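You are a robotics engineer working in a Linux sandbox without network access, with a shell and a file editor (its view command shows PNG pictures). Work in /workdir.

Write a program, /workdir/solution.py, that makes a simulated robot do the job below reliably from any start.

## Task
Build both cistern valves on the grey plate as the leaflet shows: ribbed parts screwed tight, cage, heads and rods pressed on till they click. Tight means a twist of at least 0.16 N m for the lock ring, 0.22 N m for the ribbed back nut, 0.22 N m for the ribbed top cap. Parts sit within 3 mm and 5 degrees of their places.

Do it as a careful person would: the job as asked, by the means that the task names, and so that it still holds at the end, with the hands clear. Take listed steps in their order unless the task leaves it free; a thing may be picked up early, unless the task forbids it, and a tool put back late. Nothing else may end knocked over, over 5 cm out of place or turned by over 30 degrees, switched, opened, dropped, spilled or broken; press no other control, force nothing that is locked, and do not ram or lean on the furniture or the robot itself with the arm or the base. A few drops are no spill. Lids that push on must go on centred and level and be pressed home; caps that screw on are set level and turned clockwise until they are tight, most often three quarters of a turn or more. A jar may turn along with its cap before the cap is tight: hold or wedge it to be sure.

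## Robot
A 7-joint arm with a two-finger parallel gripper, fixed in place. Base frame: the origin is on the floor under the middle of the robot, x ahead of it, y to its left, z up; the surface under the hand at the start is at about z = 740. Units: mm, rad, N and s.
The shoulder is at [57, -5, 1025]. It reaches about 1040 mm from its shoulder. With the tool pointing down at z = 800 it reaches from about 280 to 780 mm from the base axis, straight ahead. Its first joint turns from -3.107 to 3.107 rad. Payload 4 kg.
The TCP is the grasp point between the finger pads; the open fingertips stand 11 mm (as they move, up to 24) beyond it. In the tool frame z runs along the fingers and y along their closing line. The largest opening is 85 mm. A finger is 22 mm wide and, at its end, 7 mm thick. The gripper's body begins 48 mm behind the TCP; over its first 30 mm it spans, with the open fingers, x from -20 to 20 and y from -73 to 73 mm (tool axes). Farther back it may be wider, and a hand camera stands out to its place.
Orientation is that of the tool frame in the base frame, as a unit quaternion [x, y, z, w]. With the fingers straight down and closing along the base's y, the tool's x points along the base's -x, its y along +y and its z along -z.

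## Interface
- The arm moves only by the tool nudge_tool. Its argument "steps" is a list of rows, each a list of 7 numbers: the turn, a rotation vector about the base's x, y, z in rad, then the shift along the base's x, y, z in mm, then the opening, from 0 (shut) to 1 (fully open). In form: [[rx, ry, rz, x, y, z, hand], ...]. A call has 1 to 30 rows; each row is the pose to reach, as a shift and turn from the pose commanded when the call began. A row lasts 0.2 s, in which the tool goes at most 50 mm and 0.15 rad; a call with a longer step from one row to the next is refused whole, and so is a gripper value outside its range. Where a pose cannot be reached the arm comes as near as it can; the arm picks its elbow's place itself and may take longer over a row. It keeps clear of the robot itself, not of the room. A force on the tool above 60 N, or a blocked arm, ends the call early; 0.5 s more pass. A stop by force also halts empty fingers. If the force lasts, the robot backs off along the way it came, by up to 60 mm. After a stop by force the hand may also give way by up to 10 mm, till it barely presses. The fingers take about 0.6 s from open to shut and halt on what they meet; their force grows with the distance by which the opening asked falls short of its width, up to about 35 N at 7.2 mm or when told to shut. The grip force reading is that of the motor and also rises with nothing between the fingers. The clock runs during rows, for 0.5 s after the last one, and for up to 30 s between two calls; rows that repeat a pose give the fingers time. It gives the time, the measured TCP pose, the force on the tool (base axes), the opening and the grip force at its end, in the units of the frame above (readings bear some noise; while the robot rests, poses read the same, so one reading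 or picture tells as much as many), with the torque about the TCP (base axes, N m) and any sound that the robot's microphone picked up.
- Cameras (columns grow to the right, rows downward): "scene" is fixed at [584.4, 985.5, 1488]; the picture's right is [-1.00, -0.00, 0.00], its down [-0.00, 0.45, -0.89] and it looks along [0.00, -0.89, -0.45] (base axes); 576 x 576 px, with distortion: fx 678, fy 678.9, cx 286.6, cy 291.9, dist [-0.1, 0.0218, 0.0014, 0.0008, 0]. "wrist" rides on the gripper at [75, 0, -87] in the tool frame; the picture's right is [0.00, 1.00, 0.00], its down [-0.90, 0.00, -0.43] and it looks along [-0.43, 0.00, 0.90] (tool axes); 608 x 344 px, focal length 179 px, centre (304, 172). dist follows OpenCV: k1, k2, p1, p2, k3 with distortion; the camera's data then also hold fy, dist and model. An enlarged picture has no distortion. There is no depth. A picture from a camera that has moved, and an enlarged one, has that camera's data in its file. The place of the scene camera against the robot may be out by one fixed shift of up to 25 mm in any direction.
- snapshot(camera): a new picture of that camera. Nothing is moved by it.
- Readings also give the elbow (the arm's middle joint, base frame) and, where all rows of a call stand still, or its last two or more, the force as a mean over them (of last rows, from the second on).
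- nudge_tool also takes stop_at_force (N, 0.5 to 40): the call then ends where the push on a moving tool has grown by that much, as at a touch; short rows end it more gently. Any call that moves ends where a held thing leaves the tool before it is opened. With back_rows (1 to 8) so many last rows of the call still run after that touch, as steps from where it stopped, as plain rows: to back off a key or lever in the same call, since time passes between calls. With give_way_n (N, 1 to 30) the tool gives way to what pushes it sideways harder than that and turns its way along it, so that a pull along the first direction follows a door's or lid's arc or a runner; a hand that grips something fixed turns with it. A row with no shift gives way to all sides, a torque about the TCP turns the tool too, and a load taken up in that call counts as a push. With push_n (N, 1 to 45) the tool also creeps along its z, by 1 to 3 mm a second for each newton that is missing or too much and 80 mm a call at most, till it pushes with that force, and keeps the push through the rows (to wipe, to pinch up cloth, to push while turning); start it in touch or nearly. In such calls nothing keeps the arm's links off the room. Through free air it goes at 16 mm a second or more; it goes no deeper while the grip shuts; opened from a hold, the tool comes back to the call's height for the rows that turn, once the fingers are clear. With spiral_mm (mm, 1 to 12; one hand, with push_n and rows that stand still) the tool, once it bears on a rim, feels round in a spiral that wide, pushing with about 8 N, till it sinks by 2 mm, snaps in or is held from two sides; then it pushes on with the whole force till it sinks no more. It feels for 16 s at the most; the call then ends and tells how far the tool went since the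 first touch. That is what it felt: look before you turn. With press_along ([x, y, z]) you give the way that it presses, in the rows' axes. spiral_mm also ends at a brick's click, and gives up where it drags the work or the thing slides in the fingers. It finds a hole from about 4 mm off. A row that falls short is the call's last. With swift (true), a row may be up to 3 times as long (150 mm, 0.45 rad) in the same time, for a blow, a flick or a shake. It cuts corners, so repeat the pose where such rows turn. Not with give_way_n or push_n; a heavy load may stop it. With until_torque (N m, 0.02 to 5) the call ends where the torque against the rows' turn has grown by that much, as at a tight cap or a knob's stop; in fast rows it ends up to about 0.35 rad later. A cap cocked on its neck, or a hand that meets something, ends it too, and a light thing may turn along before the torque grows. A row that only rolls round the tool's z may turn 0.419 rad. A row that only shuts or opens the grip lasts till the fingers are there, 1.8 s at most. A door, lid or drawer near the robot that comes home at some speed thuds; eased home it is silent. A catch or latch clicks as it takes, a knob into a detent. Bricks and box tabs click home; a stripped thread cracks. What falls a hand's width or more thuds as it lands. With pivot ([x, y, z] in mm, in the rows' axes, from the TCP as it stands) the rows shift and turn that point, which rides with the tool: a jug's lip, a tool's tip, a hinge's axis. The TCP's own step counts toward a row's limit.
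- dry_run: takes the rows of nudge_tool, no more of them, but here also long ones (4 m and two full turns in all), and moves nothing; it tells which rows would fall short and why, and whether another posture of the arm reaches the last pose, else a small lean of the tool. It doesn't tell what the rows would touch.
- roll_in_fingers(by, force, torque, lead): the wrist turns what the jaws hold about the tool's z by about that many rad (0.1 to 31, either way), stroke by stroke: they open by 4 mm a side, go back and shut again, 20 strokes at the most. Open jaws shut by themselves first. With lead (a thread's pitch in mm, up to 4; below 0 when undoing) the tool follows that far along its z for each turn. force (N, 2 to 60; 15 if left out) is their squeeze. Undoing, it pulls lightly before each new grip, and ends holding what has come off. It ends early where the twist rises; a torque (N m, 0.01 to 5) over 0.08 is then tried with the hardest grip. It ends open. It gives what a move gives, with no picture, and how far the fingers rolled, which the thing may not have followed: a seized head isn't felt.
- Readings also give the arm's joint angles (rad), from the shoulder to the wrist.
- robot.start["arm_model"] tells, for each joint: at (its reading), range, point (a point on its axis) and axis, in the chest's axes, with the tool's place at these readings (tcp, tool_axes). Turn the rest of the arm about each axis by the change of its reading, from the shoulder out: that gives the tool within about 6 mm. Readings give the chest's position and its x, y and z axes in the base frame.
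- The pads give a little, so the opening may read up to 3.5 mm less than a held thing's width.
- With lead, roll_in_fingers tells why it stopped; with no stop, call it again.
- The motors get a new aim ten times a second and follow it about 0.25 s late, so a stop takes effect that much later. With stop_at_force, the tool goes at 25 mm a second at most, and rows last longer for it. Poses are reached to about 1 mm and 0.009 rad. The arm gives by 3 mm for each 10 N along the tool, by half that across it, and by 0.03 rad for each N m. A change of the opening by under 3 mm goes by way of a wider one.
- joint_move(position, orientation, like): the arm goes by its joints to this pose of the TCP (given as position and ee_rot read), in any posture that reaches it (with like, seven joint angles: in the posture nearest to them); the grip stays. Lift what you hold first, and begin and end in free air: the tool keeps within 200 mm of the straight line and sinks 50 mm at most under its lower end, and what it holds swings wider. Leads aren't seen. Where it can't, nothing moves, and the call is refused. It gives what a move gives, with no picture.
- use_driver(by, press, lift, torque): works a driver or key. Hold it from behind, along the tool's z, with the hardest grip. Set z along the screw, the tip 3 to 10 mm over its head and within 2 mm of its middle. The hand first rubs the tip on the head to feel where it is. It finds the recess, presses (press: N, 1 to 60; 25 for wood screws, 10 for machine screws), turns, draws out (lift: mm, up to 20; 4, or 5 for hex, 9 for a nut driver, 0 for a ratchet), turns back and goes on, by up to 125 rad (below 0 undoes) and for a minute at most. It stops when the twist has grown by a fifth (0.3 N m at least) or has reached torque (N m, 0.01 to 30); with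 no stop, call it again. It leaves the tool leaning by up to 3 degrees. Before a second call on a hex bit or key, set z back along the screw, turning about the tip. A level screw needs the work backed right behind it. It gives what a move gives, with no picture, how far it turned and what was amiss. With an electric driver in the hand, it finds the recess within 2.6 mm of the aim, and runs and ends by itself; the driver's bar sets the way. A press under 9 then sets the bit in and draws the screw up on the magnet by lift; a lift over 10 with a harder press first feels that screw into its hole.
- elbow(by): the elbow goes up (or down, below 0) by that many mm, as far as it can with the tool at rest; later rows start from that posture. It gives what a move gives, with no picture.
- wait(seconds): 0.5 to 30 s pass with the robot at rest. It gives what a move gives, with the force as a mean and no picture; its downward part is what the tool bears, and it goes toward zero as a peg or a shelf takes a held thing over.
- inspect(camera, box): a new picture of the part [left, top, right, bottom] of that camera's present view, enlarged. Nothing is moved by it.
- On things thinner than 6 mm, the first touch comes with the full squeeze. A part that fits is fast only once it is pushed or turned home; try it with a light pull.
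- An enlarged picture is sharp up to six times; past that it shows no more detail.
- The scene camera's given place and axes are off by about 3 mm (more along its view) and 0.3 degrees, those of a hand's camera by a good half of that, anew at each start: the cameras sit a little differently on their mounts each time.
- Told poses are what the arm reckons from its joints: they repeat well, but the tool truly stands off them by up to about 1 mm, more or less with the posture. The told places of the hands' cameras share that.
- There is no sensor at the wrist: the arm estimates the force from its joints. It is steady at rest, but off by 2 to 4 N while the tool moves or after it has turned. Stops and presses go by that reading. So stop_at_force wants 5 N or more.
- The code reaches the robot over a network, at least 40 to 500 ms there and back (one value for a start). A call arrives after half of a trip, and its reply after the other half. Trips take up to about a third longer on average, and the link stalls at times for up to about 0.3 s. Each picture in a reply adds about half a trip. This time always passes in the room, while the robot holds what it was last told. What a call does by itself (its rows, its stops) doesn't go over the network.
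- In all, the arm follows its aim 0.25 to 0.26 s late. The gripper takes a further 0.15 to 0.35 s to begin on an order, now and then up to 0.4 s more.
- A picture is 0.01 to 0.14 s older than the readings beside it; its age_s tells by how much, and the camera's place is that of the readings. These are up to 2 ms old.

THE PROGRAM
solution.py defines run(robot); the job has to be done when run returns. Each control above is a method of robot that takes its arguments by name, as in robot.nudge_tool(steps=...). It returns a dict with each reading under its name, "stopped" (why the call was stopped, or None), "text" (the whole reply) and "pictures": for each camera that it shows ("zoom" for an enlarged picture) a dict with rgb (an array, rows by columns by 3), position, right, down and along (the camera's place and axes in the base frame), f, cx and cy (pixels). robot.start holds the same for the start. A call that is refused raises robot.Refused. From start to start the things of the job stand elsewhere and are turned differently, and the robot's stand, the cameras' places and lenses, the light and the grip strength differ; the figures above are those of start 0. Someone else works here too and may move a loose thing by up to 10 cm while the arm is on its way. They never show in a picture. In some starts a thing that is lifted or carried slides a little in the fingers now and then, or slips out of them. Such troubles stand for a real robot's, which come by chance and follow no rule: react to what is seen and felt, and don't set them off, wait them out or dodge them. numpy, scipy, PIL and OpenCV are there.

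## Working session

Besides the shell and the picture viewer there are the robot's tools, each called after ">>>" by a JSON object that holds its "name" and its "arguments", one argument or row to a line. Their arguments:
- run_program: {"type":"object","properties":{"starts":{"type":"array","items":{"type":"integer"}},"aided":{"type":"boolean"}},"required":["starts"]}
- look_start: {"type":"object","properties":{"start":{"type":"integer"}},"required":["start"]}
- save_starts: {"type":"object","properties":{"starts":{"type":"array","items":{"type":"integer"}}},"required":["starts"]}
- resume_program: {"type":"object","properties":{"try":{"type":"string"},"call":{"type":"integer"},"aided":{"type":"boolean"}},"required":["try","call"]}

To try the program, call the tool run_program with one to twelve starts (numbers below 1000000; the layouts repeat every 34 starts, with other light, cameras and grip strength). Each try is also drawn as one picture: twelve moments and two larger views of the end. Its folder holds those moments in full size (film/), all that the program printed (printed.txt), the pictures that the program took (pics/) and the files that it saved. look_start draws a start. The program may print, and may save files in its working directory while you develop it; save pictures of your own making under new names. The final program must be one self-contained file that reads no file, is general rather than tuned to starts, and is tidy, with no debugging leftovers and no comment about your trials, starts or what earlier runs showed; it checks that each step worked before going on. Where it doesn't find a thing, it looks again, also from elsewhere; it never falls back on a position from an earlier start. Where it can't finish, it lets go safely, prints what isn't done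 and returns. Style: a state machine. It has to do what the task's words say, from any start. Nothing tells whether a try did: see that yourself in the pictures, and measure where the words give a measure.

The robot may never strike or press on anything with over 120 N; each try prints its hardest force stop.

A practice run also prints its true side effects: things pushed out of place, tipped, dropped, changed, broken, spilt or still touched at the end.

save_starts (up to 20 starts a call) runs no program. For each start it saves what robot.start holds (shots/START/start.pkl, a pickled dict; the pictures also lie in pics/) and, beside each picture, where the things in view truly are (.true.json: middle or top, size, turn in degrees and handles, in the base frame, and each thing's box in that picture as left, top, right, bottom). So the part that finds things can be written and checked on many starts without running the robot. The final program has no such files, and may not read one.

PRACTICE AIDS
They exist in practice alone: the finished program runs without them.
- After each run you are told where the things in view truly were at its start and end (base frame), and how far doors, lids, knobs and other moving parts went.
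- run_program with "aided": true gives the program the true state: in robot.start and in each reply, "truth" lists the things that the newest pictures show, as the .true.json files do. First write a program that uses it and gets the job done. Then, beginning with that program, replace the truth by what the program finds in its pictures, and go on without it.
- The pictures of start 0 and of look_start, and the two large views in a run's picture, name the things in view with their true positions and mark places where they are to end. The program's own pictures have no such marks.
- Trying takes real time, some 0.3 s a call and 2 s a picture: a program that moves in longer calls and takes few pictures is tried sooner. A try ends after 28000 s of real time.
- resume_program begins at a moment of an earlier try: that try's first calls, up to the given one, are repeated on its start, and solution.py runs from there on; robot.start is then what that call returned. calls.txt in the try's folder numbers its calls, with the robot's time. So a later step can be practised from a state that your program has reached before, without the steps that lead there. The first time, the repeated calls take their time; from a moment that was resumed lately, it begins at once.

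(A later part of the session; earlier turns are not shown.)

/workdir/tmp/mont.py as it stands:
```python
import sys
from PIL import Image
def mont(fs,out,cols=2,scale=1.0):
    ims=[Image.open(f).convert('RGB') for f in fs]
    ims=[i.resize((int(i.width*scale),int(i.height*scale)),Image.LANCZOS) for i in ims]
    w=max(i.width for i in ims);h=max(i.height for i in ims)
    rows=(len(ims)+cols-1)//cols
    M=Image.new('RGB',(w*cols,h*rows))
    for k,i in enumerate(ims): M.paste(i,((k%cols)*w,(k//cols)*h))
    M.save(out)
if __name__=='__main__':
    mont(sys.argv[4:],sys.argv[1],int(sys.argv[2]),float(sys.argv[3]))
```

>>> {"name": "run_program", "arguments": {
  "starts": [53,38,35,49,47,42,45,41],
  "aided": true
}}

```text
start 53: the program ran to its end; ended at 1408 s after 608 calls; force stops 0; side effects: none; picture: runs/032_start53/film.png
truly, at the start (base frame, mm): flush seal middle [686.0, 25.0, 747.0], turned -28.0 degrees; overflow pipe middle [896.0, -43.0, 807.0], turned 133.0 degrees; weight ring middle [484.0, -208.0, 746.0], turned 57.0 degrees; yellow float middle [645.0, -109.0, 758.0], turned 72.0 degrees; rubber washer middle [506.0, -572.0, 744.0], turned -64.0 degrees; blue float middle [285.0, -398.0, 764.0], turned -153.0 degrees; inlet filter middle [178.0, -502.0, 758.0], turned 37.0 degrees; diaphragm plug middle [394.0, -205.0, 751.0], turned 17.0 degrees; valve cage middle [718.0, -179.0, 796.0], turned 68.0 degrees; lock ring middle [684.0, -349.0, 749.0], turned 5.0 degrees; rod head middle [776.0, -282.0, 758.0], turned -72.0 degrees; green push rod middle [280.0, -662.0, 768.0], turned 8.0 degrees; orange push rod middle [566.0, -432.0, 768.0], turned -29.0 degrees; ribbed back nut middle [529.0, -481.0, 748.0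], turned -175.0 degrees; inlet head middle [170.0, -442.0, 764.0], turned -19.0 degrees; ribbed top cap middle [316.0, -500.0, 748.0], turned 38.0 degrees
truly, at the end (base frame, mm): flush seal middle [566.0, -282.0, 779.0], turned -66.0 degrees; overflow pipe middle [566.0, -282.0, 843.0], turned 134.0 degrees; weight ring middle [566.0, -282.0, 786.0], turned 112.0 degrees; yellow float middle [725.0, -23.0, 763.0], turned -82.0 degrees; blue float middle [491.0, -356.0, 809.0], turned -128.0 degrees; inlet filter middle [491.0, -357.0, 869.0], turned 78.0 degrees; diaphragm plug middle [394.0, -205.0, 751.0], turned 17.0 degrees; valve cage middle [718.0, -179.0, 796.0], turned 68.0 degrees; lock ring middle [684.0, -349.0, 749.0], turned 5.0 degrees; rod head middle [776.0, -282.0, 758.0], turned -72.0 degrees; green push rod middle [280.0, -662.0, 768.0], turned 8.0 degrees; orange push rod middle [566.0, -432.0, 768.0], turned -29.0 degrees; ribbed back nut middle [491.0, -357.0, 777.0], turned -156.0 degrees; inlet head middle [170.0, -442.0, 764.0], turned -19.0 degrees; ribbed top cap middle [316.0, -500.0, 748.0], turned 38.0 degrees; leaflet middle [784.0, -562.0, 873.0], turned -138.0 degrees
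Stopped, since the step SEARCH keeps failing. Not done: yellow float, inlet head, valve cage, lock ring, diaphragm plug, ribbed top cap, rod head, green push rod, orange push rod.

start 38: the program ran to its end; ended at 1598 s after 746 calls; force stops 0; side effects: none; picture: runs/032_start38/film.png
truly, at the start (base frame, mm): flush seal middle [692.0, -86.0, 747.0], turned 115.0 degrees; overflow pipe middle [536.0, -427.0, 807.0], turned -172.0 degrees; weight ring middle [357.0, -151.0, 746.0], turned -86.0 degrees; yellow float middle [425.0, -533.0, 758.0], turned 62.0 degrees; rubber washer middle [188.0, -582.0, 744.0], turned 113.0 degrees; blue float middle [104.0, -400.0, 764.0], turned -116.0 degrees; inlet filter middle [179.0, -783.0, 758.0], turned 35.0 degrees; diaphragm plug middle [323.0, -309.0, 751.0], turned 29.0 degrees; valve cage middle [497.0, -269.0, 796.0], turned 55.0 degrees; lock ring middle [402.0, -245.0, 749.0], turned -151.0 degrees; rod head middle [527.0, -162.0, 758.0], turned -113.0 degrees; green push rod middle [150.0, -638.0, 768.0], turned -139.0 degrees; orange push rod middle [7.0, -498.0, 768.0], turned -18.0 degrees; ribbed back nut middle [203.0, -340.0, 748.0], turned 5.0 degrees; inlet head middle [255.0, -496.0, 764.0], turned 9.0 degrees; ribbed top cap middle [306.0, -579.0, 748.0], turned 58.0 degrees
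truly, at the end (base frame, mm): flush seal middle [389.0, -389.0, 779.0], turned 69.0 degrees; overflow pipe middle [599.0, -82.0, 758.0], turned -11.0 degrees; weight ring middle [357.0, -151.0, 746.0], turned -86.0 degrees; yellow float middle [425.0, -533.0, 758.0], turned 62.0 degrees; blue float middle [104.0, -400.0, 764.0], turned -116.0 degrees; inlet filter middle [179.0, -783.0, 758.0], turned 35.0 degrees; diaphragm plug middle [323.0, -309.0, 751.0], turned 29.0 degrees; valve cage middle [497.0, -269.0, 796.0], turned 55.0 degrees; lock ring middle [402.0, -245.0, 749.0], turned -151.0 degrees; rod head middle [527.0, -162.0, 758.0], turned -113.0 degrees; green push rod middle [150.0, -638.0, 768.0], turned -139.0 degrees; orange push rod middle [7.0, -498.0, 768.0], turned -18.0 degrees; ribbed back nut middle [315.0, -463.0, 777.0], turned -4.0 degrees; inlet head middle [255.0, -496.0, 764.0], turned 9.0 degrees; ribbed top cap middle [306.0, -579.0, 748.0], turned 58.0 degrees
Stopped, since the step APPROACH keeps failing. Not done: overflow pipe, blue float, weight ring, inlet filter, yellow float, inlet head, valve cage, lock ring, diaphragm plug, ribbed top cap, rod head, green push rod, orange push rod.

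start 35: the program ran to its end; ended at 1912 s after 798 calls; force stops 0; side effects: none; picture: runs/032_start35/film.png
truly, at the start (base frame, mm): flush seal middle [176.0, 589.0, 747.0], turned -155.0 degrees; overflow pipe middle [255.0, 683.0, 807.0], turned -69.0 degrees; weight ring middle [33.0, 695.0, 746.0], turned 91.0 degrees; yellow float middle [259.0, 399.0, 758.0], turned -37.0 degrees; rubber washer middle [487.0, 498.0, 744.0], turned -89.0 degrees; blue float middle [462.0, 370.0, 764.0], turned -152.0 degrees; inlet filter middle [404.0, 592.0, 758.0], turned -109.0 degrees; diaphragm plug middle [529.0, 157.0, 751.0], turned 155.0 degrees; valve cage middle [190.0, 460.0, 796.0], turned 157.0 degrees; lock ring middle [202.0, 787.0, 749.0], turned -4.0 degrees; rod head middle [112.0, 852.0, 758.0], turned -154.0 degrees; green push rod middle [426.0, 159.0, 768.0], turned 28.0 degrees; orange push rod middle [351.0, 368.0, 768.0], turned -49.0 degrees; ribbed back nut middle [501.0, 224.0, 748.0], turned -117.0 degrees; inlet head middle [684.0, 232.0, 764.0], turned 68.0 degrees; ribbed top cap middle [624.0, 186.0, 748.0], turned -158.0 degrees
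truly, at the end (base frame, mm): flush seal middle [319.0, 530.0, 779.0], turned -168.0 degrees; overflow pipe middle [318.0, 531.0, 843.0], turned -82.0 degrees; weight ring middle [319.0, 530.0, 786.0], turned -114.0 degrees; yellow float middle [319.0, 530.0, 810.0], turned -127.0 degrees; rubber washer middle [392.0, 456.0, 764.0], turned -58.0 degrees; blue float middle [393.0, 456.0, 809.0], turned -137.0 degrees; inlet filter middle [393.0, 456.0, 869.0], turned 177.0 degrees; diaphragm plug middle [529.0, 157.0, 751.0], turned 155.0 degrees; valve cage middle [190.0, 460.0, 796.0], turned 157.0 degrees; lock ring middle [202.0, 787.0, 749.0], turned -4.0 degrees; rod head middle [112.0, 852.0, 758.0], turned -154.0 degrees; green push rod middle [426.0, 159.0, 768.0], turned 28.0 degrees; orange push rod middle [360.0, 345.0, 746.0], turned 9.0 degrees; ribbed back nut middle [392.0, 456.0, 777.0], turned -109.0 degrees; inlet head middle [703.0, 392.0, 757.0], turned 38.0 degrees; ribbed top cap middle [624.0, 186.0, 748.0], turned -158.0 degrees
Stopped, since the step SEARCH keeps failing. Not done: inlet head, valve cage, lock ring, diaphragm plug, ribbed top cap, rod head, green push rod, orange push rod.

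start 49: the program ran to its end; ended at 911 s after 418 calls; force stops 0; side effects: none; picture: runs/032_start49/film.png
truly, at the start (base frame, mm): flush seal middle [463.0, -71.0, 747.0], turned -26.0 degrees; overflow pipe middle [564.0, -19.0, 807.0], turned -43.0 degrees; weight ring middle [709.0, -25.0, 746.0], turned -138.0 degrees; yellow float middle [768.0, -124.0, 758.0], turned -91.0 degrees; rubber washer middle [305.0, -551.0, 744.0], turned -142.0 degrees; blue float middle [687.0, -332.0, 764.0], turned 77.0 degrees; inlet filter middle [298.0, -288.0, 758.0], turned -16.0 degrees; diaphragm plug middle [309.0, -468.0, 751.0], turned -136.0 degrees; valve cage middle [735.0, -262.0, 796.0], turned 48.0 degrees; lock ring middle [912.0, 154.0, 749.0], turned -41.0 degrees; rod head middle [722.0, 90.0, 758.0], turned 61.0 degrees; green push rod middle [335.0, -216.0, 768.0], turned -70.0 degrees; orange push rod middle [157.0, -394.0, 768.0], turned 9.0 degrees; ribbed back nut middle [424.0, -301.0, 748.0], turned -72.0 degrees; inlet head middle [575.0, -389.0, 764.0], turned -34.0 degrees; ribbed top cap middle [373.0, -179.0, 748.0], turned -129.0 degrees
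truly, at the end (base frame, mm): flush seal middle [601.0, -177.0, 779.0], turned -32.0 degrees; overflow pipe middle [713.0, -62.0, 758.0], turned -83.0 degrees; weight ring middle [709.0, -25.0, 746.0], turned -138.0 degrees; yellow float middle [768.0, -125.0, 758.0], turned -92.0 degrees; rubber washer middle [527.0, -251.0, 764.0], turned -122.0 degrees; blue float middle [687.0, -332.0, 764.0], turned 77.0 degrees; inlet filter middle [298.0, -288.0, 758.0], turned -16.0 degrees; diaphragm plug middle [309.0, -468.0, 751.0], turned -136.0 degrees; valve cage middle [735.0, -262.0, 796.0], turned 48.0 degrees; lock ring middle [912.0, 154.0, 749.0], turned -41.0 degrees; rod head middle [722.0, 90.0, 758.0], turned 61.0 degrees; green push rod middle [335.0, -216.0, 768.0], turned -70.0 degrees; orange push rod middle [157.0, -394.0, 768.0], turned 9.0 degrees; ribbed back nut middle [527.0, -251.0, 777.0], turned -91.0 degrees; inlet head middle [575.0, -389.0, 764.0], turned -34.0 degrees; ribbed top cap middle [373.0, -179.0, 748.0], turned -129.0 degrees
Stopped, since the step APPROACH keeps failing. Not done: overflow pipe, blue float, weight ring, inlet filter, yellow float, inlet head, valve cage, lock ring, diaphragm plug, ribbed top cap, rod head, green push rod, orange push rod.

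start 47: the program ran to its end; ended at 2241 s after 1044 calls; force stops 0; side effects: none; picture: runs/032_start47/film.png
truly, at the start (base frame, mm): flush seal middle [348.0, 393.0, 747.0], turned -56.0 degrees; overflow pipe middle [238.0, 441.0, 807.0], turned 65.0 degrees; weight ring middle [144.0, 418.0, 746.0], turned 29.0 degrees; yellow float middle [256.0, 351.0, 758.0], turned -129.0 degrees; rubber washer middle [498.0, 144.0, 744.0], turned 63.0 degrees; blue float middle [681.0, 9.0, 764.0], turned -109.0 degrees; inlet filter middle [490.0, 14.0, 758.0], turned -153.0 degrees; diaphragm plug middle [848.0, 36.0, 751.0], turned -149.0 degrees; valve cage middle [550.0, 348.0, 796.0], turned 22.0 degrees; lock ring middle [155.0, 655.0, 749.0], turned -46.0 degrees; rod head middle [269.0, 689.0, 758.0], turned 162.0 degrees; green push rod middle [485.0, 432.0, 768.0], turned 141.0 degrees; orange push rod middle [620.0, 392.0, 768.0], turned 78.0 degrees; ribbed back nut middle [421.0, 169.0, 748.0], turned 151.0 degrees; inlet head middle [628.0, 192.0, 764.0], turned 33.0 degrees; ribbed top cap middle [612.0, -81.0, 748.0], turned 71.0 degrees
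truly, at the end (base frame, mm): overflow pipe middle [460.0, 318.0, 843.0], turned -22.0 degrees; weight ring middle [460.0, 317.0, 786.0], turned -64.0 degrees; yellow float middle [459.0, 317.0, 810.0], turned -169.0 degrees; rubber washer middle [535.0, 244.0, 764.0], turned 73.0 degrees; blue float middle [534.0, 244.0, 809.0], turned -78.0 degrees; diaphragm plug middle [534.0, 244.0, 906.0], turned 179.0 degrees; valve cage middle [460.0, 318.0, 820.0], turned -33.0 degrees; lock ring middle [460.0, 318.0, 870.0], turned 12.0 degrees; rod head middle [460.0, 318.0, 915.0], turned -45.0 degrees; green push rod middle [450.0, 328.0, 949.0], turned 12.0 degrees; orange push rod middle [470.0, 308.0, 949.0], turned 121.0 degrees; ribbed back nut middle [534.0, 244.0, 777.0], turned 141.0 degrees; inlet head middle [534.0, 244.0, 882.0], turned -12.0 degrees; ribbed top cap middle [534.0, 244.0, 900.0], turned 17.0 degrees
Both valves are built.

start 42: the program ran to its end; ended at 1138 s after 468 calls; force stops 0; side effects: none; picture: runs/032_start42/film.png
truly, at the start (base frame, mm): flush seal middle [539.0, 7.0, 747.0], turned -80.0 degrees; overflow pipe middle [598.0, -308.0, 807.0], turned -97.0 degrees; weight ring middle [648.0, -85.0, 746.0], turned -43.0 degrees; yellow float middle [727.0, -181.0, 758.0], turned 164.0 degrees; rubber washer middle [216.0, -398.0, 744.0], turned 6.0 degrees; blue float middle [501.0, -354.0, 764.0], turned -93.0 degrees; inlet filter middle [230.0, -275.0, 758.0], turned -134.0 degrees; diaphragm plug middle [385.0, -228.0, 751.0], turned 67.0 degrees; valve cage middle [790.0, -79.0, 796.0], turned 148.0 degrees; lock ring middle [680.0, -12.0, 749.0], turned -47.0 degrees; rod head middle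 [664.0, 90.0, 758.0], turned -12.0 degrees; green push rod middle [331.0, -167.0, 768.0], turned -28.0 degrees; orange push rod middle [399.0, -424.0, 768.0], turned 16.0 degrees; ribbed back nut middle [418.0, -318.0, 748.0], turned -82.0 degrees; inlet head middle [304.0, -209.0, 764.0], turned 158.0 degrees; ribbed top cap middle [278.0, -338.0, 748.0], turned -35.0 degrees
truly, at the end (base frame, mm): flush seal middle [602.0, -176.0, 779.0], turned -94.0 degrees; overflow pipe middle [598.0, -308.0, 807.0], turned -97.0 degrees; weight ring middle [648.0, -85.0, 746.0], turned -43.0 degrees; yellow float middle [727.0, -181.0, 758.0], turned 164.0 degrees; rubber washer middle [528.0, -252.0, 764.0], turned 49.0 degrees; blue float middle [501.0, -354.0, 764.0], turned -93.0 degrees; inlet filter middle [230.0, -275.0, 758.0], turned -134.0 degrees; diaphragm plug middle [385.0, -228.0, 751.0], turned 67.0 degrees; valve cage middle [790.0, -79.0, 796.0], turned 148.0 degrees; lock ring middle [680.0, -12.0, 749.0], turned -47.0 degrees; rod head middle [664.0, 90.0, 758.0], turned -12.0 degrees; green push rod middle [331.0, -167.0, 768.0], turned -28.0 degrees; orange push rod middle [399.0, -424.0, 768.0], turned 16.0 degrees; ribbed back nut middle [146.0, -536.0, 748.0], turned 141.0 degrees; inlet head middle [304.0, -209.0, 764.0], turned 158.0 degrees; ribbed top cap middle [278.0, -338.0, 748.0], turned -35.0 degrees
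Stopped, since the step APPROACH keeps failing. Not done: ribbed back nut, overflow pipe, blue float, weight ring, inlet filter, yellow float, inlet head, valve cage, lock ring, diaphragm plug, ribbed top cap, rod head, green push rod, orange push rod.

start 45: the program ran to its end; ended at 762 s after 374 calls; force stops 0; side effects: none; picture: runs/032_start45/film.png
truly, at the start (base frame, mm): flush seal middle [703.0, -248.0, 747.0], turned -130.0 degrees; overflow pipe middle [600.0, -270.0, 807.0], turned 95.0 degrees; weight ring middle [655.0, -338.0, 746.0], turned -135.0 degrees; yellow float middle [369.0, -480.0, 758.0], turned -16.0 degrees; rubber washer middle [579.0, -577.0, 744.0], turned -163.0 degrees; blue float middle [277.0, -614.0, 764.0], turned -133.0 degrees; inlet filter middle [444.0, -556.0, 758.0], turned 0.0 degrees; diaphragm plug middle [248.0, -493.0, 751.0], turned -167.0 degrees; valve cage middle [664.0, -48.0, 796.0], turned 113.0 degrees; lock ring middle [583.0, -136.0, 749.0], turned -31.0 degrees; rod head middle [784.0, -36.0, 758.0], turned 98.0 degrees; green push rod middle [441.0, -700.0, 768.0], turned 104.0 degrees; orange push rod middle [296.0, -454.0, 768.0], turned 29.0 degrees; ribbed back nut middle [425.0, -303.0, 748.0], turned -129.0 degrees; inlet head middle [173.0, -695.0, 764.0], turned -109.0 degrees; ribbed top cap middle [352.0, -375.0, 748.0], turned 155.0 degrees
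truly, at the end (base frame, mm): flush seal middle [566.0, -354.0, 779.0], turned -169.0 degrees; overflow pipe middle [736.0, -239.0, 758.0], turned 124.0 degrees; weight ring middle [655.0, -338.0, 746.0], turned -135.0 degrees; yellow float middle [369.0, -480.0, 758.0], turned -16.0 degrees; rubber washer middle [491.0, -428.0, 764.0], turned 170.0 degrees; blue float middle [277.0, -614.0, 764.0], turned -133.0 degrees; diaphragm plug middle [248.0, -493.0, 751.0], turned -167.0 degrees; valve cage middle [664.0, -48.0, 796.0], turned 113.0 degrees; lock ring middle [583.0, -136.0, 749.0], turned -31.0 degrees; rod head middle [784.0, -36.0, 758.0], turned 98.0 degrees; green push rod middle [441.0, -700.0, 768.0], turned 104.0 degrees; orange push rod middle [296.0, -454.0, 768.0], turned 29.0 degrees; ribbed back nut middle [491.0, -428.0, 777.0], turned -156.0 degrees; inlet head middle [173.0, -695.0, 764.0], turned -109.0 degrees; ribbed top cap middle [352.0, -375.0, 748.0], turned 155.0 degrees; flush valve card middle [979.0, -329.0, 851.0], turned -155.0 degrees
Stopped, since the step APPROACH keeps failing. Not done: overflow pipe, blue float, weight ring, inlet filter, yellow float, inlet head, valve cage, lock ring, diaphragm plug, ribbed top cap, rod head, green push rod, orange push rod.

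start 41: the program ran to its end; ended at 1715 s after 816 calls; force stops 0; side effects: none; picture: runs/032_start41/film.png
truly, at the start (base frame, mm): flush seal middle [453.0, -213.0, 747.0], turned 63.0 degrees; overflow pipe middle [717.0, -193.0, 807.0], turned 79.0 degrees; weight ring middle [504.0, -119.0, 746.0], turned -10.0 degrees; yellow float middle [893.0, -82.0, 758.0], turned 77.0 degrees; rubber washer middle [371.0, -199.0, 744.0], turned -138.0 degrees; blue float middle [678.0, -378.0, 764.0], turned -169.0 degrees; inlet filter middle [515.0, -566.0, 758.0], turned -24.0 degrees; diaphragm plug middle [453.0, -397.0, 751.0], turned 78.0 degrees; valve cage middle [609.0, -39.0, 796.0], turned -58.0 degrees; lock ring middle [707.0, 39.0, 749.0], turned 18.0 degrees; rod head middle [824.0, -38.0, 758.0], turned -136.0 degrees; green push rod middle [765.0, -234.0, 768.0], turned 65.0 degrees; orange push rod middle [363.0, -283.0, 768.0], turned -66.0 degrees; ribbed back nut middle [224.0, -534.0, 748.0], turned 34.0 degrees; inlet head middle [503.0, -442.0, 764.0], turned -91.0 degrees; ribbed top cap middle [335.0, -453.0, 748.0], turned 43.0 degrees
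truly, at the end (base frame, mm): flush seal middle [601.0, -247.0, 779.0], turned 72.0 degrees; overflow pipe middle [601.0, -247.0, 843.0], turned 72.0 degrees; weight ring middle [601.0, -247.0, 786.0], turned -26.0 degrees; yellow float middle [893.0, -82.0, 758.0], turned 77.0 degrees; rubber washer middle [526.0, -322.0, 764.0], turned -76.0 degrees; blue float middle [527.0, -322.0, 809.0], turned -9.0 degrees; inlet filter middle [980.0, 230.0, 745.0], turned 152.0 degrees; diaphragm plug middle [453.0, -397.0, 751.0], turned 78.0 degrees; valve cage middle [609.0, -39.0, 796.0], turned -58.0 degrees; lock ring middle [707.0, 39.0, 749.0], turned 18.0 degrees; rod head middle [824.0, -38.0, 758.0], turned -136.0 degrees; green push rod middle [755.0, -215.0, 746.0], turned 30.0 degrees; orange push rod middle [400.0, -310.0, 746.0], turned -63.0 degrees; ribbed back nut middle [527.0, -322.0, 777.0], turned -40.0 degrees; inlet head middle [503.0, -442.0, 764.0], turned -91.0 degrees; ribbed top cap middle [335.0, -453.0, 748.0], turned 43.0 degrees
Stopped, since the step APPROACH keeps failing. Not done: inlet filter, yellow float, inlet head, valve cage, lock ring, diaphragm plug, ribbed top cap, rod head, green push rod, orange push rod.
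```

```bash
cd /workdir; for s in 38 49 45; do echo "#### $s"; tmp/E 032_start$s | cut -c1-120 | grep -v '^ \|^$\|CHOOSE\|RECOVER\|== SEARCH .* 1 c\|== APPROACH' | head -32; done
```

```text
#### 38
52 INJECT rubber washer 95.91 0.21 52.65
61 dropped rubber washer T[213.0, -508.0, 744.0] foot 0 yaw 108 tilt 0
94 tumbled rubber washer [214.24 -508.39 744.5 ] 0.74 0.00 T[0.9 -0.7 0.5] foot 0 yaw 108 tilt 0
124 INJECT flush seal 105.26 0.16 14.95
133 dropped flush seal T[669.0, -94.0, 747.0] foot 0 yaw 108 tilt 0
166 tumbled flush seal [669.6 -94.99 747. ] 0.74 0.00 T[0.8 -0.7 0. ] foot 0 yaw 108 tilt 0
199 INJECT ribbed back nut 57.43 0.39 24.98
208 dropped ribbed back nut T[209.0, -339.0, 748.0] foot 0 yaw 3 tilt 0
241 tumbled ribbed back nut [209.66 -338.26 748.25] 0.59 0.00 T[0.4 -0. 0.2] foot 0 yaw 3 tilt 0
406 INJECT overflow pipe 62.06 0.12 50.79
415 dropped overflow pipe T[565.0, -504.0, 797.0] foot -8 yaw -117 tilt 53
449 tumbled overflow pipe [564. -501. 763.2] 0.30 105.41 T[5.1 -3.2 -14.7] foot -8 yaw -117 tilt 53
460 tumbled overflow pipe [843. -501. 763.2] 0.16 52.25 T[315.8 -9.4 3.1] foot -8 yaw -117 tilt 53
468 tumbled overflow pipe [-297. -759. 763.2] 0.11 46.65 T[-887.7 -243.4 5.2] foot -8 yaw -117 tilt 53
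474 tumbled overflow pipe [414. -828. 763.2] 0.30 142.94 T[-126.7 -301.6 1.7] foot -8 yaw -117 tilt 53
474 == SEARCH_GUIDE overflow pipe 1 c0
478 == SEARCH overflow pipe 2 c0
514 tumbled overflow pipe [555. -489. 763.2] 0.54 53.10 T[0.2 -0.6 0.5] foot -8 yaw -117 tilt 53
514 == SHOVE overflow pipe 1 c0
532 tumbled overflow pipe [572.91 -533.55 797.54] 0.18 97.56 T[19.1 5.7 -26.1] foot -8 yaw -120 tilt 51
566 tumbled overflow pipe [549. -510. 763.2] 0.32 109.83 T[1.1 -6.3 -10.6] foot -8 yaw -120 tilt 51
577 tumbled overflow pipe [843. -501. 763.2] 0.19 134.68 T[316.3 -0.1 6.8] foot -8 yaw -120 tilt 51
585 tumbled overflow pipe [-285. -762. 763.2] 0.11 70.85 T[-864.1 -237.1 -10.5] foot -8 yaw -120 tilt 51
591 tumbled overflow pipe [417. -834. 763.2] 0.16 123.21 T[-110.1 -287.7 -8.7] foot -8 yaw -120 tilt 51
591 == SEARCH_GUIDE overflow pipe 2 c0
595 == SEARCH overflow pipe 2 c0
629 tumbled overflow pipe [561. -522. 763.2] 0.37 127.19 T[4.1 -5.9 5.4] foot -8 yaw -120 tilt 51
635 tumbled overflow pipe [-294. -765. 763.2] 0.16 26.29 T[-872.8 -220.5 16.5] foot -8 yaw -120 tilt 51
641 tumbled overflow pipe [411. -837. 763.2] 0.10 137.19 T[-134.1 -287.7 -0.8] foot -8 yaw -120 tilt 51
653 tumbled overflow pipe [738. -471. 763.2] 0.15 130.00 T[165.7 27.2 8.5] foot -8 yaw -120 tilt 51
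663 == SET_DOWN overflow pipe 1 c0
676 tumbled overflow pipe [611.48 -21.11 807.77] 0.30 93.43 T[10. 45.7 -2.4] foot -8 yaw -11 tilt 93
#### 49
52 INJECT rubber washer 59.66 0.32 54.79
61 dropped rubber washer T[335.0, -496.0, 744.0] foot 0 yaw -132 tilt 0
94 tumbled rubber washer [335.49 -497.05 744.5 ] 0.77 0.00 T[0.3 -0.5 0.5] foot 0 yaw -132 tilt 0
123 INJECT flush seal 71.72 0.27 12.62
132 dropped flush seal T[469.0, -76.0, 747.0] foot 0 yaw -25 tilt 0
165 tumbled flush seal [469.27 -76.45 747. ] 0.76 0.00 T[-0.1 0.3 0. ] foot 0 yaw -25 tilt 0
325 INJECT overflow pipe 60.95 0.32 52.76
334 dropped overflow pipe T[713.0, -62.0, 758.0] foot -14 yaw -83 tilt 93
366 tumbled overflow pipe [711. -63. 763.2] 0.72 93.23 T[0.4 0.2 0.1] foot -14 yaw -83 tilt 93
416 Traceback (most recent call last):
<run_path>.Trouble: the step APPROACH keeps failing
418 END
#### 45
48 INJECT rubber washer 109.71 0.14 53.42
57 dropped rubber washer T[554.0, -557.0, 744.0] foot 0 yaw 164 tilt 180
87 tumbled rubber washer [554.45 -556.54 744.5 ] 0.73 0.00 T[0.6 0.7 0.5] foot 0 yaw 164 tilt 180
283 INJECT overflow pipe 77.80 0.26 28.43
292 dropped overflow pipe T[736.0, -239.0, 758.0] foot -17 yaw 124 tilt 93
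320 tumbled overflow pipe [491.78 -750.55 807.55] 0.32 28.99 T[-234.8 -523. 54. ] foot -17 yaw 124 tilt 93
326 tumbled overflow pipe [735. -237. 763.2] 0.72 93.45 T[1. 0.6 -0. ] foot -17 yaw 124 tilt 93
372 Traceback (most recent call last):
<run_path>.Trouble: the step APPROACH keeps failing
374 END
```

```bash
cd /workdir && tmp/S 032_start49 366 385 170 | cut -c1-170 | uniq; tmp/S 032_start45 326 340 170 | cut -c1-170 | uniq;  tmp/S 032_start38 676 750 170 | cut -c1-170 | uniq | head -20; python3 tmp/mont.py /tmp/m.png 3 1 $(ls runs/032_start49/v03[7-9]*loose.jpg | head -2) $(ls runs/032_start45/v03[3-9]*loose.jpg | head -2) $(ls runs/032_start38/v0449*.jpg | head -2)
```

```text
366 tumbled overflow pipe [711. -63. 763.2] 0.72 93.23 TRUE d [0.4 0.2 0.1] foot -14 yaw -83 tilt 93
366 == APPROACH overflow pipe 2 clicks 0 real 709
366 hold 24.31 ((7.022619525535365, 46), 0.12294043342907468, ([-0.01, 1.22, 0. , 0.64, 0.13, 1.27, 0.27]))
370 loose overflow pipe 0.69 [-0.16 -0.11 0. ] TRUE d [0.2 0.1 0.1] foot -14 yaw -83 tilt 93
370 == PICK overflow pipe 2 clicks 0 real 716
372 loose overflow pipe 0.00 [-0.34 -0.04 0. ] TRUE d [-0.1 0.1 0.1] foot -14 yaw -83 tilt 93
372 == APPROACH overflow pipe 3 clicks 0 real 720
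372 hold 24.72 ((7.447303539838412, 46), 0.12294043342907468, ([-0.01, 1.22, 0. , 0.64, 0.13, 1.27, 0.27]))
375 loose overflow pipe 0.69 [-0.09 0.1 0. ] TRUE d [0.1 0.2 0.1] foot -14 yaw -83 tilt 93
375 == PICK overflow pipe 3 clicks 0 real 722
377 loose overflow pipe 0.00 [-0.27 0.08 0. ] TRUE d [-0.1 0.3 0.1] foot -14 yaw -83 tilt 93
377 == APPROACH overflow pipe 4 clicks 0 real 726
377 hold 24.90 ((7.62431090144472, 46), 0.12294043342907468, ([-0.01, 1.22, 0. , 0.64, 0.13, 1.27, 0.27]))
380 loose overflow pipe 0.68 [0.01 -0.13 0. ] TRUE d [0.2 0.1 0.1] foot -14 yaw -83 tilt 93
380 == PICK overflow pipe 4 clicks 0 real 729
382 loose overflow pipe 0.00 [-0.51 -0.12 0. ] TRUE d [-0.3 -0. 0.1] foot -14 yaw -83 tilt 93
382 == APPROACH overflow pipe 5 clicks 0 real 732
382 hold 24.89 ((7.621294881885324, 35), 0.12294043342907468, ([-0.01, 1.22, 0. , 0.64, 0.13, 1.27, 0.27]))
 File "solution.py", line 1852, in run
 job.run()
 ~~~~~~~^^
 File "solution.py", line 1934, in _jrun
 _Jrun(j,setup(j,state) or state)
 ~~~~~^^^^^^^^^^^^^^^^^^^^^^^^^^^
 File "solution.py", line 1305, in run
 raise Trouble(f"the step {state.name} keeps failing")
<run_path>.Trouble: the step APPROACH keeps failing

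326 tumbled overflow pipe [735. -237. 763.2] 0.72 93.45 TRUE d [1. 0.6 -0. ] foot -17 yaw 124 tilt 93
326 == APPROACH overflow pipe 2 clicks 0 real 609
326 hold 17.15 ((0.0, 46), 0.24175486462440254, ([-0.2 , 1.25, 0. , 0.61, 0.21, 1.15, -2.45]))
330 loose overflow pipe 0.60 [0.26 0.24 0. ] TRUE d [1.2 0.9 -0. ] foot -17 yaw 124 tilt 93
330 == PICK overflow pipe 2 clicks 0 real 616
332 loose overflow pipe 0.00 [-0.2 -0.34 0. ] TRUE d [1. 0.5 -0. ] foot -17 yaw 124 tilt 93
332 == APPROACH overflow pipe 3 clicks 0 real 619
332 hold 17.17 ((0.0, 46), 0.24175486462440254, ([-0.2 , 1.25, 0. , 0.61, 0.21, 1.15, -2.45]))
335 loose overflow pipe 0.59 [-0.1 -0.15 0. ] TRUE d [1.1 0.7 -0. ] foot -17 yaw 124 tilt 93
335 == PICK overflow pipe 3 clicks 0 real 621
337 loose overflow pipe 0.00 [-0.33 -0.23 0. ] TRUE d [0.8 0.5 -0. ] foot -17 yaw 124 tilt 93
337 == APPROACH overflow pipe 4 clicks 0 real 624
337 hold 17.16 ((0.0, 46), 0.24175486462440254, ([-0.2 , 1.25, 0. , 0.61, 0.21, 1.15, -2.45]))
340 loose overflow pipe 0.59 [0.22 0.12 0. ] TRUE d [1.3 0.8 -0. ] foot -17 yaw 124 tilt 93
340 == PICK overflow pipe 4 clicks 0 real 626
 File "solution.py", line 1852, in run
 job.run()
 ~~~~~~~^^
 File "solution.py", line 1934, in _jrun
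 _Jrun(j,setup(j,state) or state)
 ~~~~~^^^^^^^^^^^^^^^^^^^^^^^^^^^
 File "solution.py", line 1305, in run
 raise Trouble(f"the step {state.name} keeps failing")
<run_path>.Trouble: the step APPROACH keeps failing

676 tumbled overflow pipe [611.48 -21.11 807.77] 0.30 93.43 TRUE d [10. 45.7 -2.4] foot -8 yaw -11 tilt 93
676 == CHOOSE overflow pipe 2 clicks 0 real 1322
676 == SEARCH overflow pipe 1 clicks 0 real 1322
702 found yellow float [425.46 -533.41 740. ] 0.85 TRUE d [0.5 -0.4 0. ] foot 0 yaw 62 tilt 0
702 found blue float [104.77 -399.34 740. ] 0.82 TRUE d [0.8 0.7 0. ] foot 0 yaw -116 tilt 0
702 found ribbed top cap [306.48 -579.16 740. ] 0.75 TRUE d [0.5 -0.2 0.5] foot 0 yaw 58 tilt 0
702 found lock ring [401.44 -245.53 740. ] 0.75 TRUE d [-0.6 -0.5 0.8] foot 0 yaw -151 tilt 0
702 found weight ring [356.19 -151.36 740. ] 0.73 TRUE d [-0.8 -0.4 0. ] foot 0 yaw -86 tilt 0
702 found inlet filter [179.19 -783.16 740. ] 0.68 TRUE d [0.2 -0.2 0.5] foot 0 yaw 35 tilt 0
702 found inlet head [253.9 -495.86 740. ] 0.67 TRUE d [-1.1 0.1 0.6] foot 0 yaw 9 tilt 0
702 found diaphragm plug [322.54 -309.34 740. ] 0.67 TRUE d [-0.5 -0.3 0.6] foot 0 yaw 29 tilt 0
702 found green push rod [150.72 -637.75 740. ] 0.63 TRUE d [0.7 0.3 0. ] foot 0 yaw -139 tilt 0
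702 found rod head [526.43 -163.03 740. ] 0.60 TRUE d [-0.6 -1. 0. ] foot 0 yaw -113 tilt 0
702 found valve cage [496.16 -269.91 740. ] 0.58 TRUE d [-0.8 -0.9 0.1] foot 0 yaw 55 tilt 0
702 found orange push rod [7.23 -497.57 740. ] 0.46 TRUE d [0.2 0.4 0. ] foot 0 yaw -18 tilt 0
708 tumbled overflow pipe [600. -78. 763.2] 0.72 93.62 TRUE d [0.8 0.3 0.3] foot -8 yaw -11 tilt 93
708 == APPROACH overflow pipe 4 clicks 0 real 1379
708 hold 14.59 ((0.0, 46), 0.03389541381571126, ([-0.04, 0.87, 0. , 1.45, 0.05, 0.82, -1.76]))
712 loose overflow pipe 0.63 [-0.21 -0.03 0. ] TRUE d [0.6 0.2 0.3] foot -8 yaw -11 tilt 93
712 == PICK overflow pipe 3 clicks 0 real 1385
```

View /tmp/m.png

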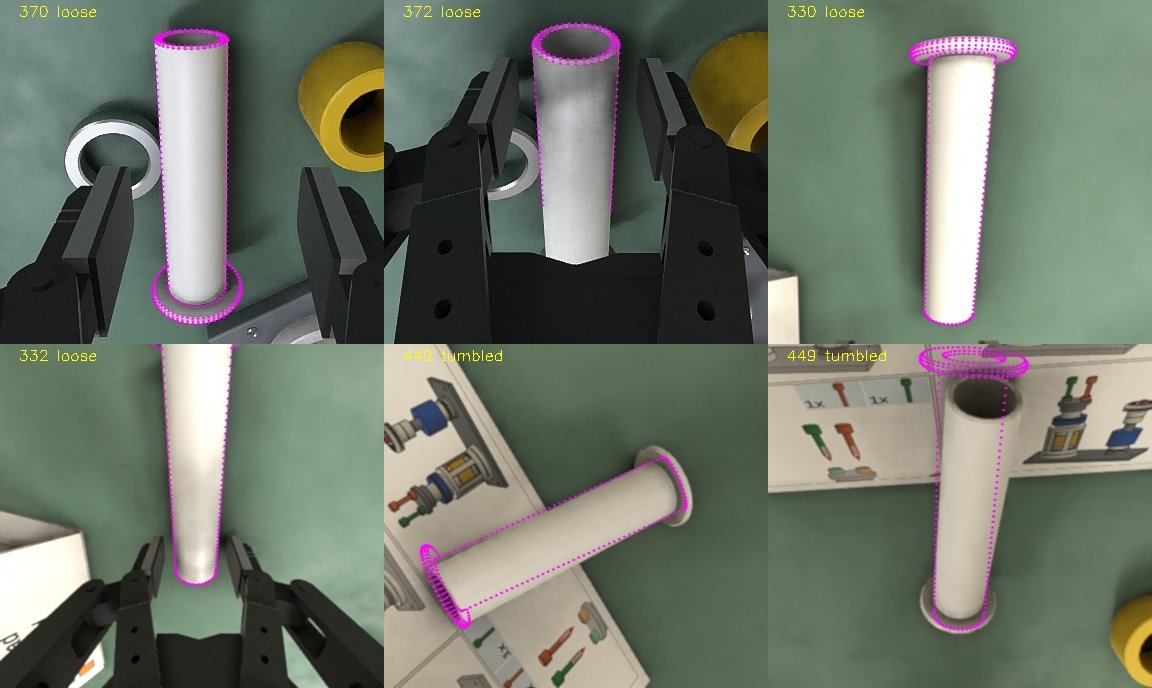

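```bash
cd /workdir && cat > tmp/R <<'EOF'
#!/bin/bash
# R run [from to] : recovery events, compact
/workdir/tmp/E $1 ${2:-0} ${3:-99999} | grep -v '^ \|^$\|CHOOSE\|RECOVER\|== SEARCH .* 1 c\|== APPROACH\|INJECT\|Traceback\|twist\|eased\|TIGHTEN' | sed -e 's/ foot -*[0-9]* yaw -*[0-9]*//' -e 's/it found no way.*//' -e 's/\(tumbled [a-z ]*\)\[[^]]*\] /\1/' | cut -c1-110 | uniq
EOF
chmod +x tmp/R; for s in 53 35 42 41 47; do echo "#### $s"; tmp/R 032_start$s | grep -v 'dropped.*tilt 0$\|tumbled.* 0.00 T.*tilt 0$' | head -36; done
```

```text
#### 53
181 blocked flush seal T[0.1 -0.4 0.6] tilt 0
182 == LINE_UP flush seal 2 c0
426 dropped yellow float T[725.0, -23.0, 763.0] tilt 90
458 tumbled yellow float 0.26 55.27 T[0.4 -1.2 8. ] tilt 90
464 tumbled yellow float 0.05 96.05 T[-315.3 -577.1 -21.8] tilt 90
470 tumbled yellow float 0.01 49.78 T[-160.1 -765.2 24.7] tilt 90
470 == SEARCH_GUIDE yellow float 1 c0
474 == SEARCH yellow float 2 c0
506 tumbled yellow float 0.26 61.40 T[3.5 2.2 13.5] tilt 90
512 tumbled yellow float 0.06 104.77 T[-306.5 -566.4 -5.8] tilt 90
512 == SEARCH_GUIDE yellow float 2 c0
516 == SEARCH yellow float 3 c0
548 tumbled yellow float 0.25 55.41 T[0.3 -1.1 8.8] tilt 90
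554 tumbled yellow float 0.06 102.03 T[-306.8 -567. -7.7] tilt 90
554 == SEARCH_GUIDE yellow float 3 c0
558 == SEARCH yellow float 4 c0
590 tumbled yellow float 0.24 62.35 T[3.5 2. 14.3] tilt 90
596 tumbled yellow float 0.03 26.45 T[-305.1 -543.6 20.7] tilt 90
602 tumbled yellow float 0.01 38.04 T[-156.7 -767.2 22.6] tilt 90
602 == SEARCH_GUIDE yellow float 4 c0
<run_path>.Trouble: the step SEARCH keeps failing
608 END
#### 35
5 !REFUSED joint_move 
6 !REFUSED joint_move 
81 !REFUSED joint_move 
82 !REFUSED joint_move 
316 dropped weight ring T[74.0, 626.0, 746.0] tilt 180
321 !REFUSED joint_move 
322 !REFUSED joint_move 
344 tumbled weight ring 0.69 0.00 T[0.9 -0.4 0. ] tilt 180
381 dropped inlet filter T[385.0, 594.0, 745.0] tilt 90
386 !REFUSED joint_move 
387 !REFUSED joint_move 
411 tumbled inlet filter 0.63 90.14 T[0.9 -0.3 0.2] tilt 90
453 dropped yellow float T[336.0, 385.0, 763.0] tilt 90
457 !REFUSED joint_move 
458 !REFUSED joint_move 
480 tumbled yellow float 0.74 89.97 T[0.9 -0.2 0.2] tilt 90
486 tumbled orange push rod 0.57 88.01 T[0.8 -0.6 0.8] tilt 85
526 dropped inlet head T[703.0, 392.0, 757.0] tilt 84
530 !REFUSED joint_move 
531 !REFUSED joint_move 
554 tumbled inlet head 0.19 73.79 T[3.7 9.5 8.8] tilt 84
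562 tumbled inlet head 0.13 39.98 T[-425.2 464.3 21.8] tilt 84
574 tumbled inlet head 0.11 126.25 T[37.6 117.1 11.6] tilt 84
582 tumbled inlet head 0.32 132.02 T[-315.1 409.7 21.3] tilt 84
582 == SEARCH_GUIDE inlet head 1 c0
587 == SEARCH inlet head 2 c0
591 !REFUSED joint_move 
592 !REFUSED joint_move 
614 tumbled inlet head 0.15 44.94 T[-423.9 476.3 8.1] tilt 84
623 tumbled inlet head 0.18 92.30 T[2.7 11.9 3.4] tilt 84
629 tumbled inlet head 0.06 29.97 T[15.2 -557.3 15.9] tilt 84
635 tumbled inlet head 0.06 22.72 T[46.9 -525.8 17.6] tilt 84
635 == SEARCH_GUIDE inlet head 2 c0
639 == SEARCH inlet head 3 c0
643 !REFUSED joint_move 
644 !REFUSED joint_move 
#### 42
142 dropped ribbed back nut T[454.0, -311.0, 748.0] tilt 180
175 tumbled ribbed back nut 0.65 178.12 T[-0.9 0.5 0.4] tilt 180
183 == SET_DOWN ribbed back nut 1 c0
184 !REFUSED joint_move 
198 tumbled ribbed back nut 0.63 178.31 T[-0.2 0.1 0.1] tilt 180
208 == SET_DOWN ribbed back nut 2 c0
209 !REFUSED joint_move 
223 tumbled ribbed back nut 0.24 54.23 T[5.5 5.4 11.5] tilt 180
256 tumbled ribbed back nut 0.64 179.07 T[-0.4 0.7 0.3] tilt 180
265 == SET_DOWN ribbed back nut 3 c0
266 !REFUSED joint_move 
280 tumbled ribbed back nut 0.24 54.48 T[5.6 5.5 12.1] tilt 180
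313 tumbled ribbed back nut 0.66 178.85 T[0. 0.4 0. ] tilt 180
321 == SET_DOWN ribbed back nut 4 c0
322 !REFUSED joint_move 
336 tumbled ribbed back nut 0.65 179.09 T[-0.7 1. -0. ] tilt 180
346 == SET_DOWN ribbed back nut 5 c0
347 !REFUSED joint_move 
361 tumbled ribbed back nut 0.64 178.77 T[-0.1 0.4 -0.1] tilt 180
371 == SET_DOWN ribbed back nut 6 c0
385 tumbled ribbed back nut 0.64 178.40 T[-0.9 0.9 -0.1] tilt 180
395 == SET_DOWN ribbed back nut 7 c0
409 tumbled ribbed back nut 0.65 178.43 T[-0.6 1.1 0.2] tilt 180
419 == SET_DOWN ribbed back nut 8 c0
420 !REFUSED joint_move 
434 tumbled ribbed back nut 0.65 179.23 T[-0.3 0.6 0.1] tilt 180
444 == SET_DOWN ribbed back nut 9 c0
445 !REFUSED joint_move 
459 tumbled ribbed back nut 0.65 179.16 T[-0.3 0.5 -0.2] tilt 180
<run_path>.Trouble: the step APPROACH keeps failing
461 END
#### 41
131 tumbled orange push rod 0.62 85.69 T[-0. 0.8 -0.2] tilt 85
170 blocked flush seal T[-0.2 0.2 -0. ] tilt 0
171 == LINE_UP flush seal 2 c0
200 dropped ribbed back nut T[242.0, -527.0, 758.0] tilt 103
229 tumbled ribbed back nut 0.63 102.75 T[0. 0.5 -0.8] tilt 103
238 !REFUSED joint_move 
393 dropped blue float T[789.0, -256.0, 764.0] tilt 90
422 tumbled blue float 0.72 89.99 T[0.2 0.8 0.1] tilt 90
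428 tumbled green push rod 0.67 85.24 T[-0.2 0.7 -0.5] tilt 85
491 dropped inlet filter T[496.0, -577.0, 745.0] tilt 90
520 tumbled inlet filter 0.58 90.29 T[-0.4 0.8 0.4] tilt 90
528 == SET_DOWN inlet filter 1 c0
543 tumbled inlet filter 0.61 90.28 T[-0.6 1.2 0.7] tilt 90
553 == SET_DOWN inlet filter 2 c0
559 dropped inlet filter T[980.0, 230.0, 745.0] tilt 90
587 tumbled inlet filter 0.62 90.18 T[-0.5 1.4 0.5] tilt 90
587 == SHOVE inlet filter 1 c0
609 == SEARCH_GUIDE inlet filter 1 c0
613 == SEARCH inlet filter 2 c0
645 tumbled inlet filter 0.58 89.62 T[-0.4 1.2 0.4] tilt 90
645 == SHOVE inlet filter 2 c0
673 tumbled inlet filter 0.57 89.96 T[-0.3 1.3 0.3] tilt 90
673 == SHOVE inlet filter 3 c0
701 tumbled inlet filter 0.60 90.01 T[-0.5 1.3 0.6] tilt 90
701 == SHOVE inlet filter 4 c0
729 tumbled inlet filter 0.58 89.81 T[-0.7 1.1 0.6] tilt 90
729 == SHOVE inlet filter 5 c0
757 tumbled inlet filter 0.60 89.99 T[-0. 1.5 0.1] tilt 90
757 == SHOVE inlet filter 6 c0
785 tumbled inlet filter 0.59 89.81 T[-0.2 1.3 0.3] tilt 90
785 == SHOVE inlet filter 7 c0
813 tumbled inlet filter 0.58 90.14 T[1. 1.5 -0.7] tilt 90
<run_path>.Trouble: the step APPROACH keeps failing
815 END
#### 47
9 !REFUSED joint_move 
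10 !REFUSED joint_move 
112 !REFUSED joint_move 
113 !REFUSED joint_move 
152 !REFUSED joint_move 
153 !REFUSED joint_move 
355 !REFUSED joint_move 
356 !REFUSED joint_move 
436 dropped inlet filter T[514.0, 31.0, 745.0] tilt 90
444 !REFUSED joint_move 
445 !REFUSED joint_move 
468 tumbled inlet filter 0.18 27.40 T[-179.6 912.7 16.9] tilt 90
476 tumbled inlet filter 0.62 89.84 T[0.3 -0.6 0.6] tilt 90
517 dropped yellow float T[253.0, 247.0, 763.0] tilt 90
525 !REFUSED joint_move 
526 !REFUSED joint_move 
546 tumbled yellow float 0.73 89.93 T[0.4 -1.1 0.5] tilt 90
609 dropped valve cage T[523.0, 472.0, 770.0] tilt 90
617 !REFUSED joint_move 
618 !REFUSED joint_move 
638 tumbled valve cage 0.54 90.02 T[0.1 -1.1 0.1] tilt 90
646 tumbled green push rod 0.64 85.18 T[0.1 -0.7 0. ] tilt 85
656 !REFUSED joint_move 
822 !REFUSED joint_move 
823 !REFUSED joint_move 
1027 END
```

```bash
cd /workdir && python3 tmp/mont.py /tmp/m.png 3 0.8 runs/032_start53/v0458*.jpg runs/032_start35/v0554*.jpg runs/032_start42/v0223*.jpg
```

```text
(no output)
```

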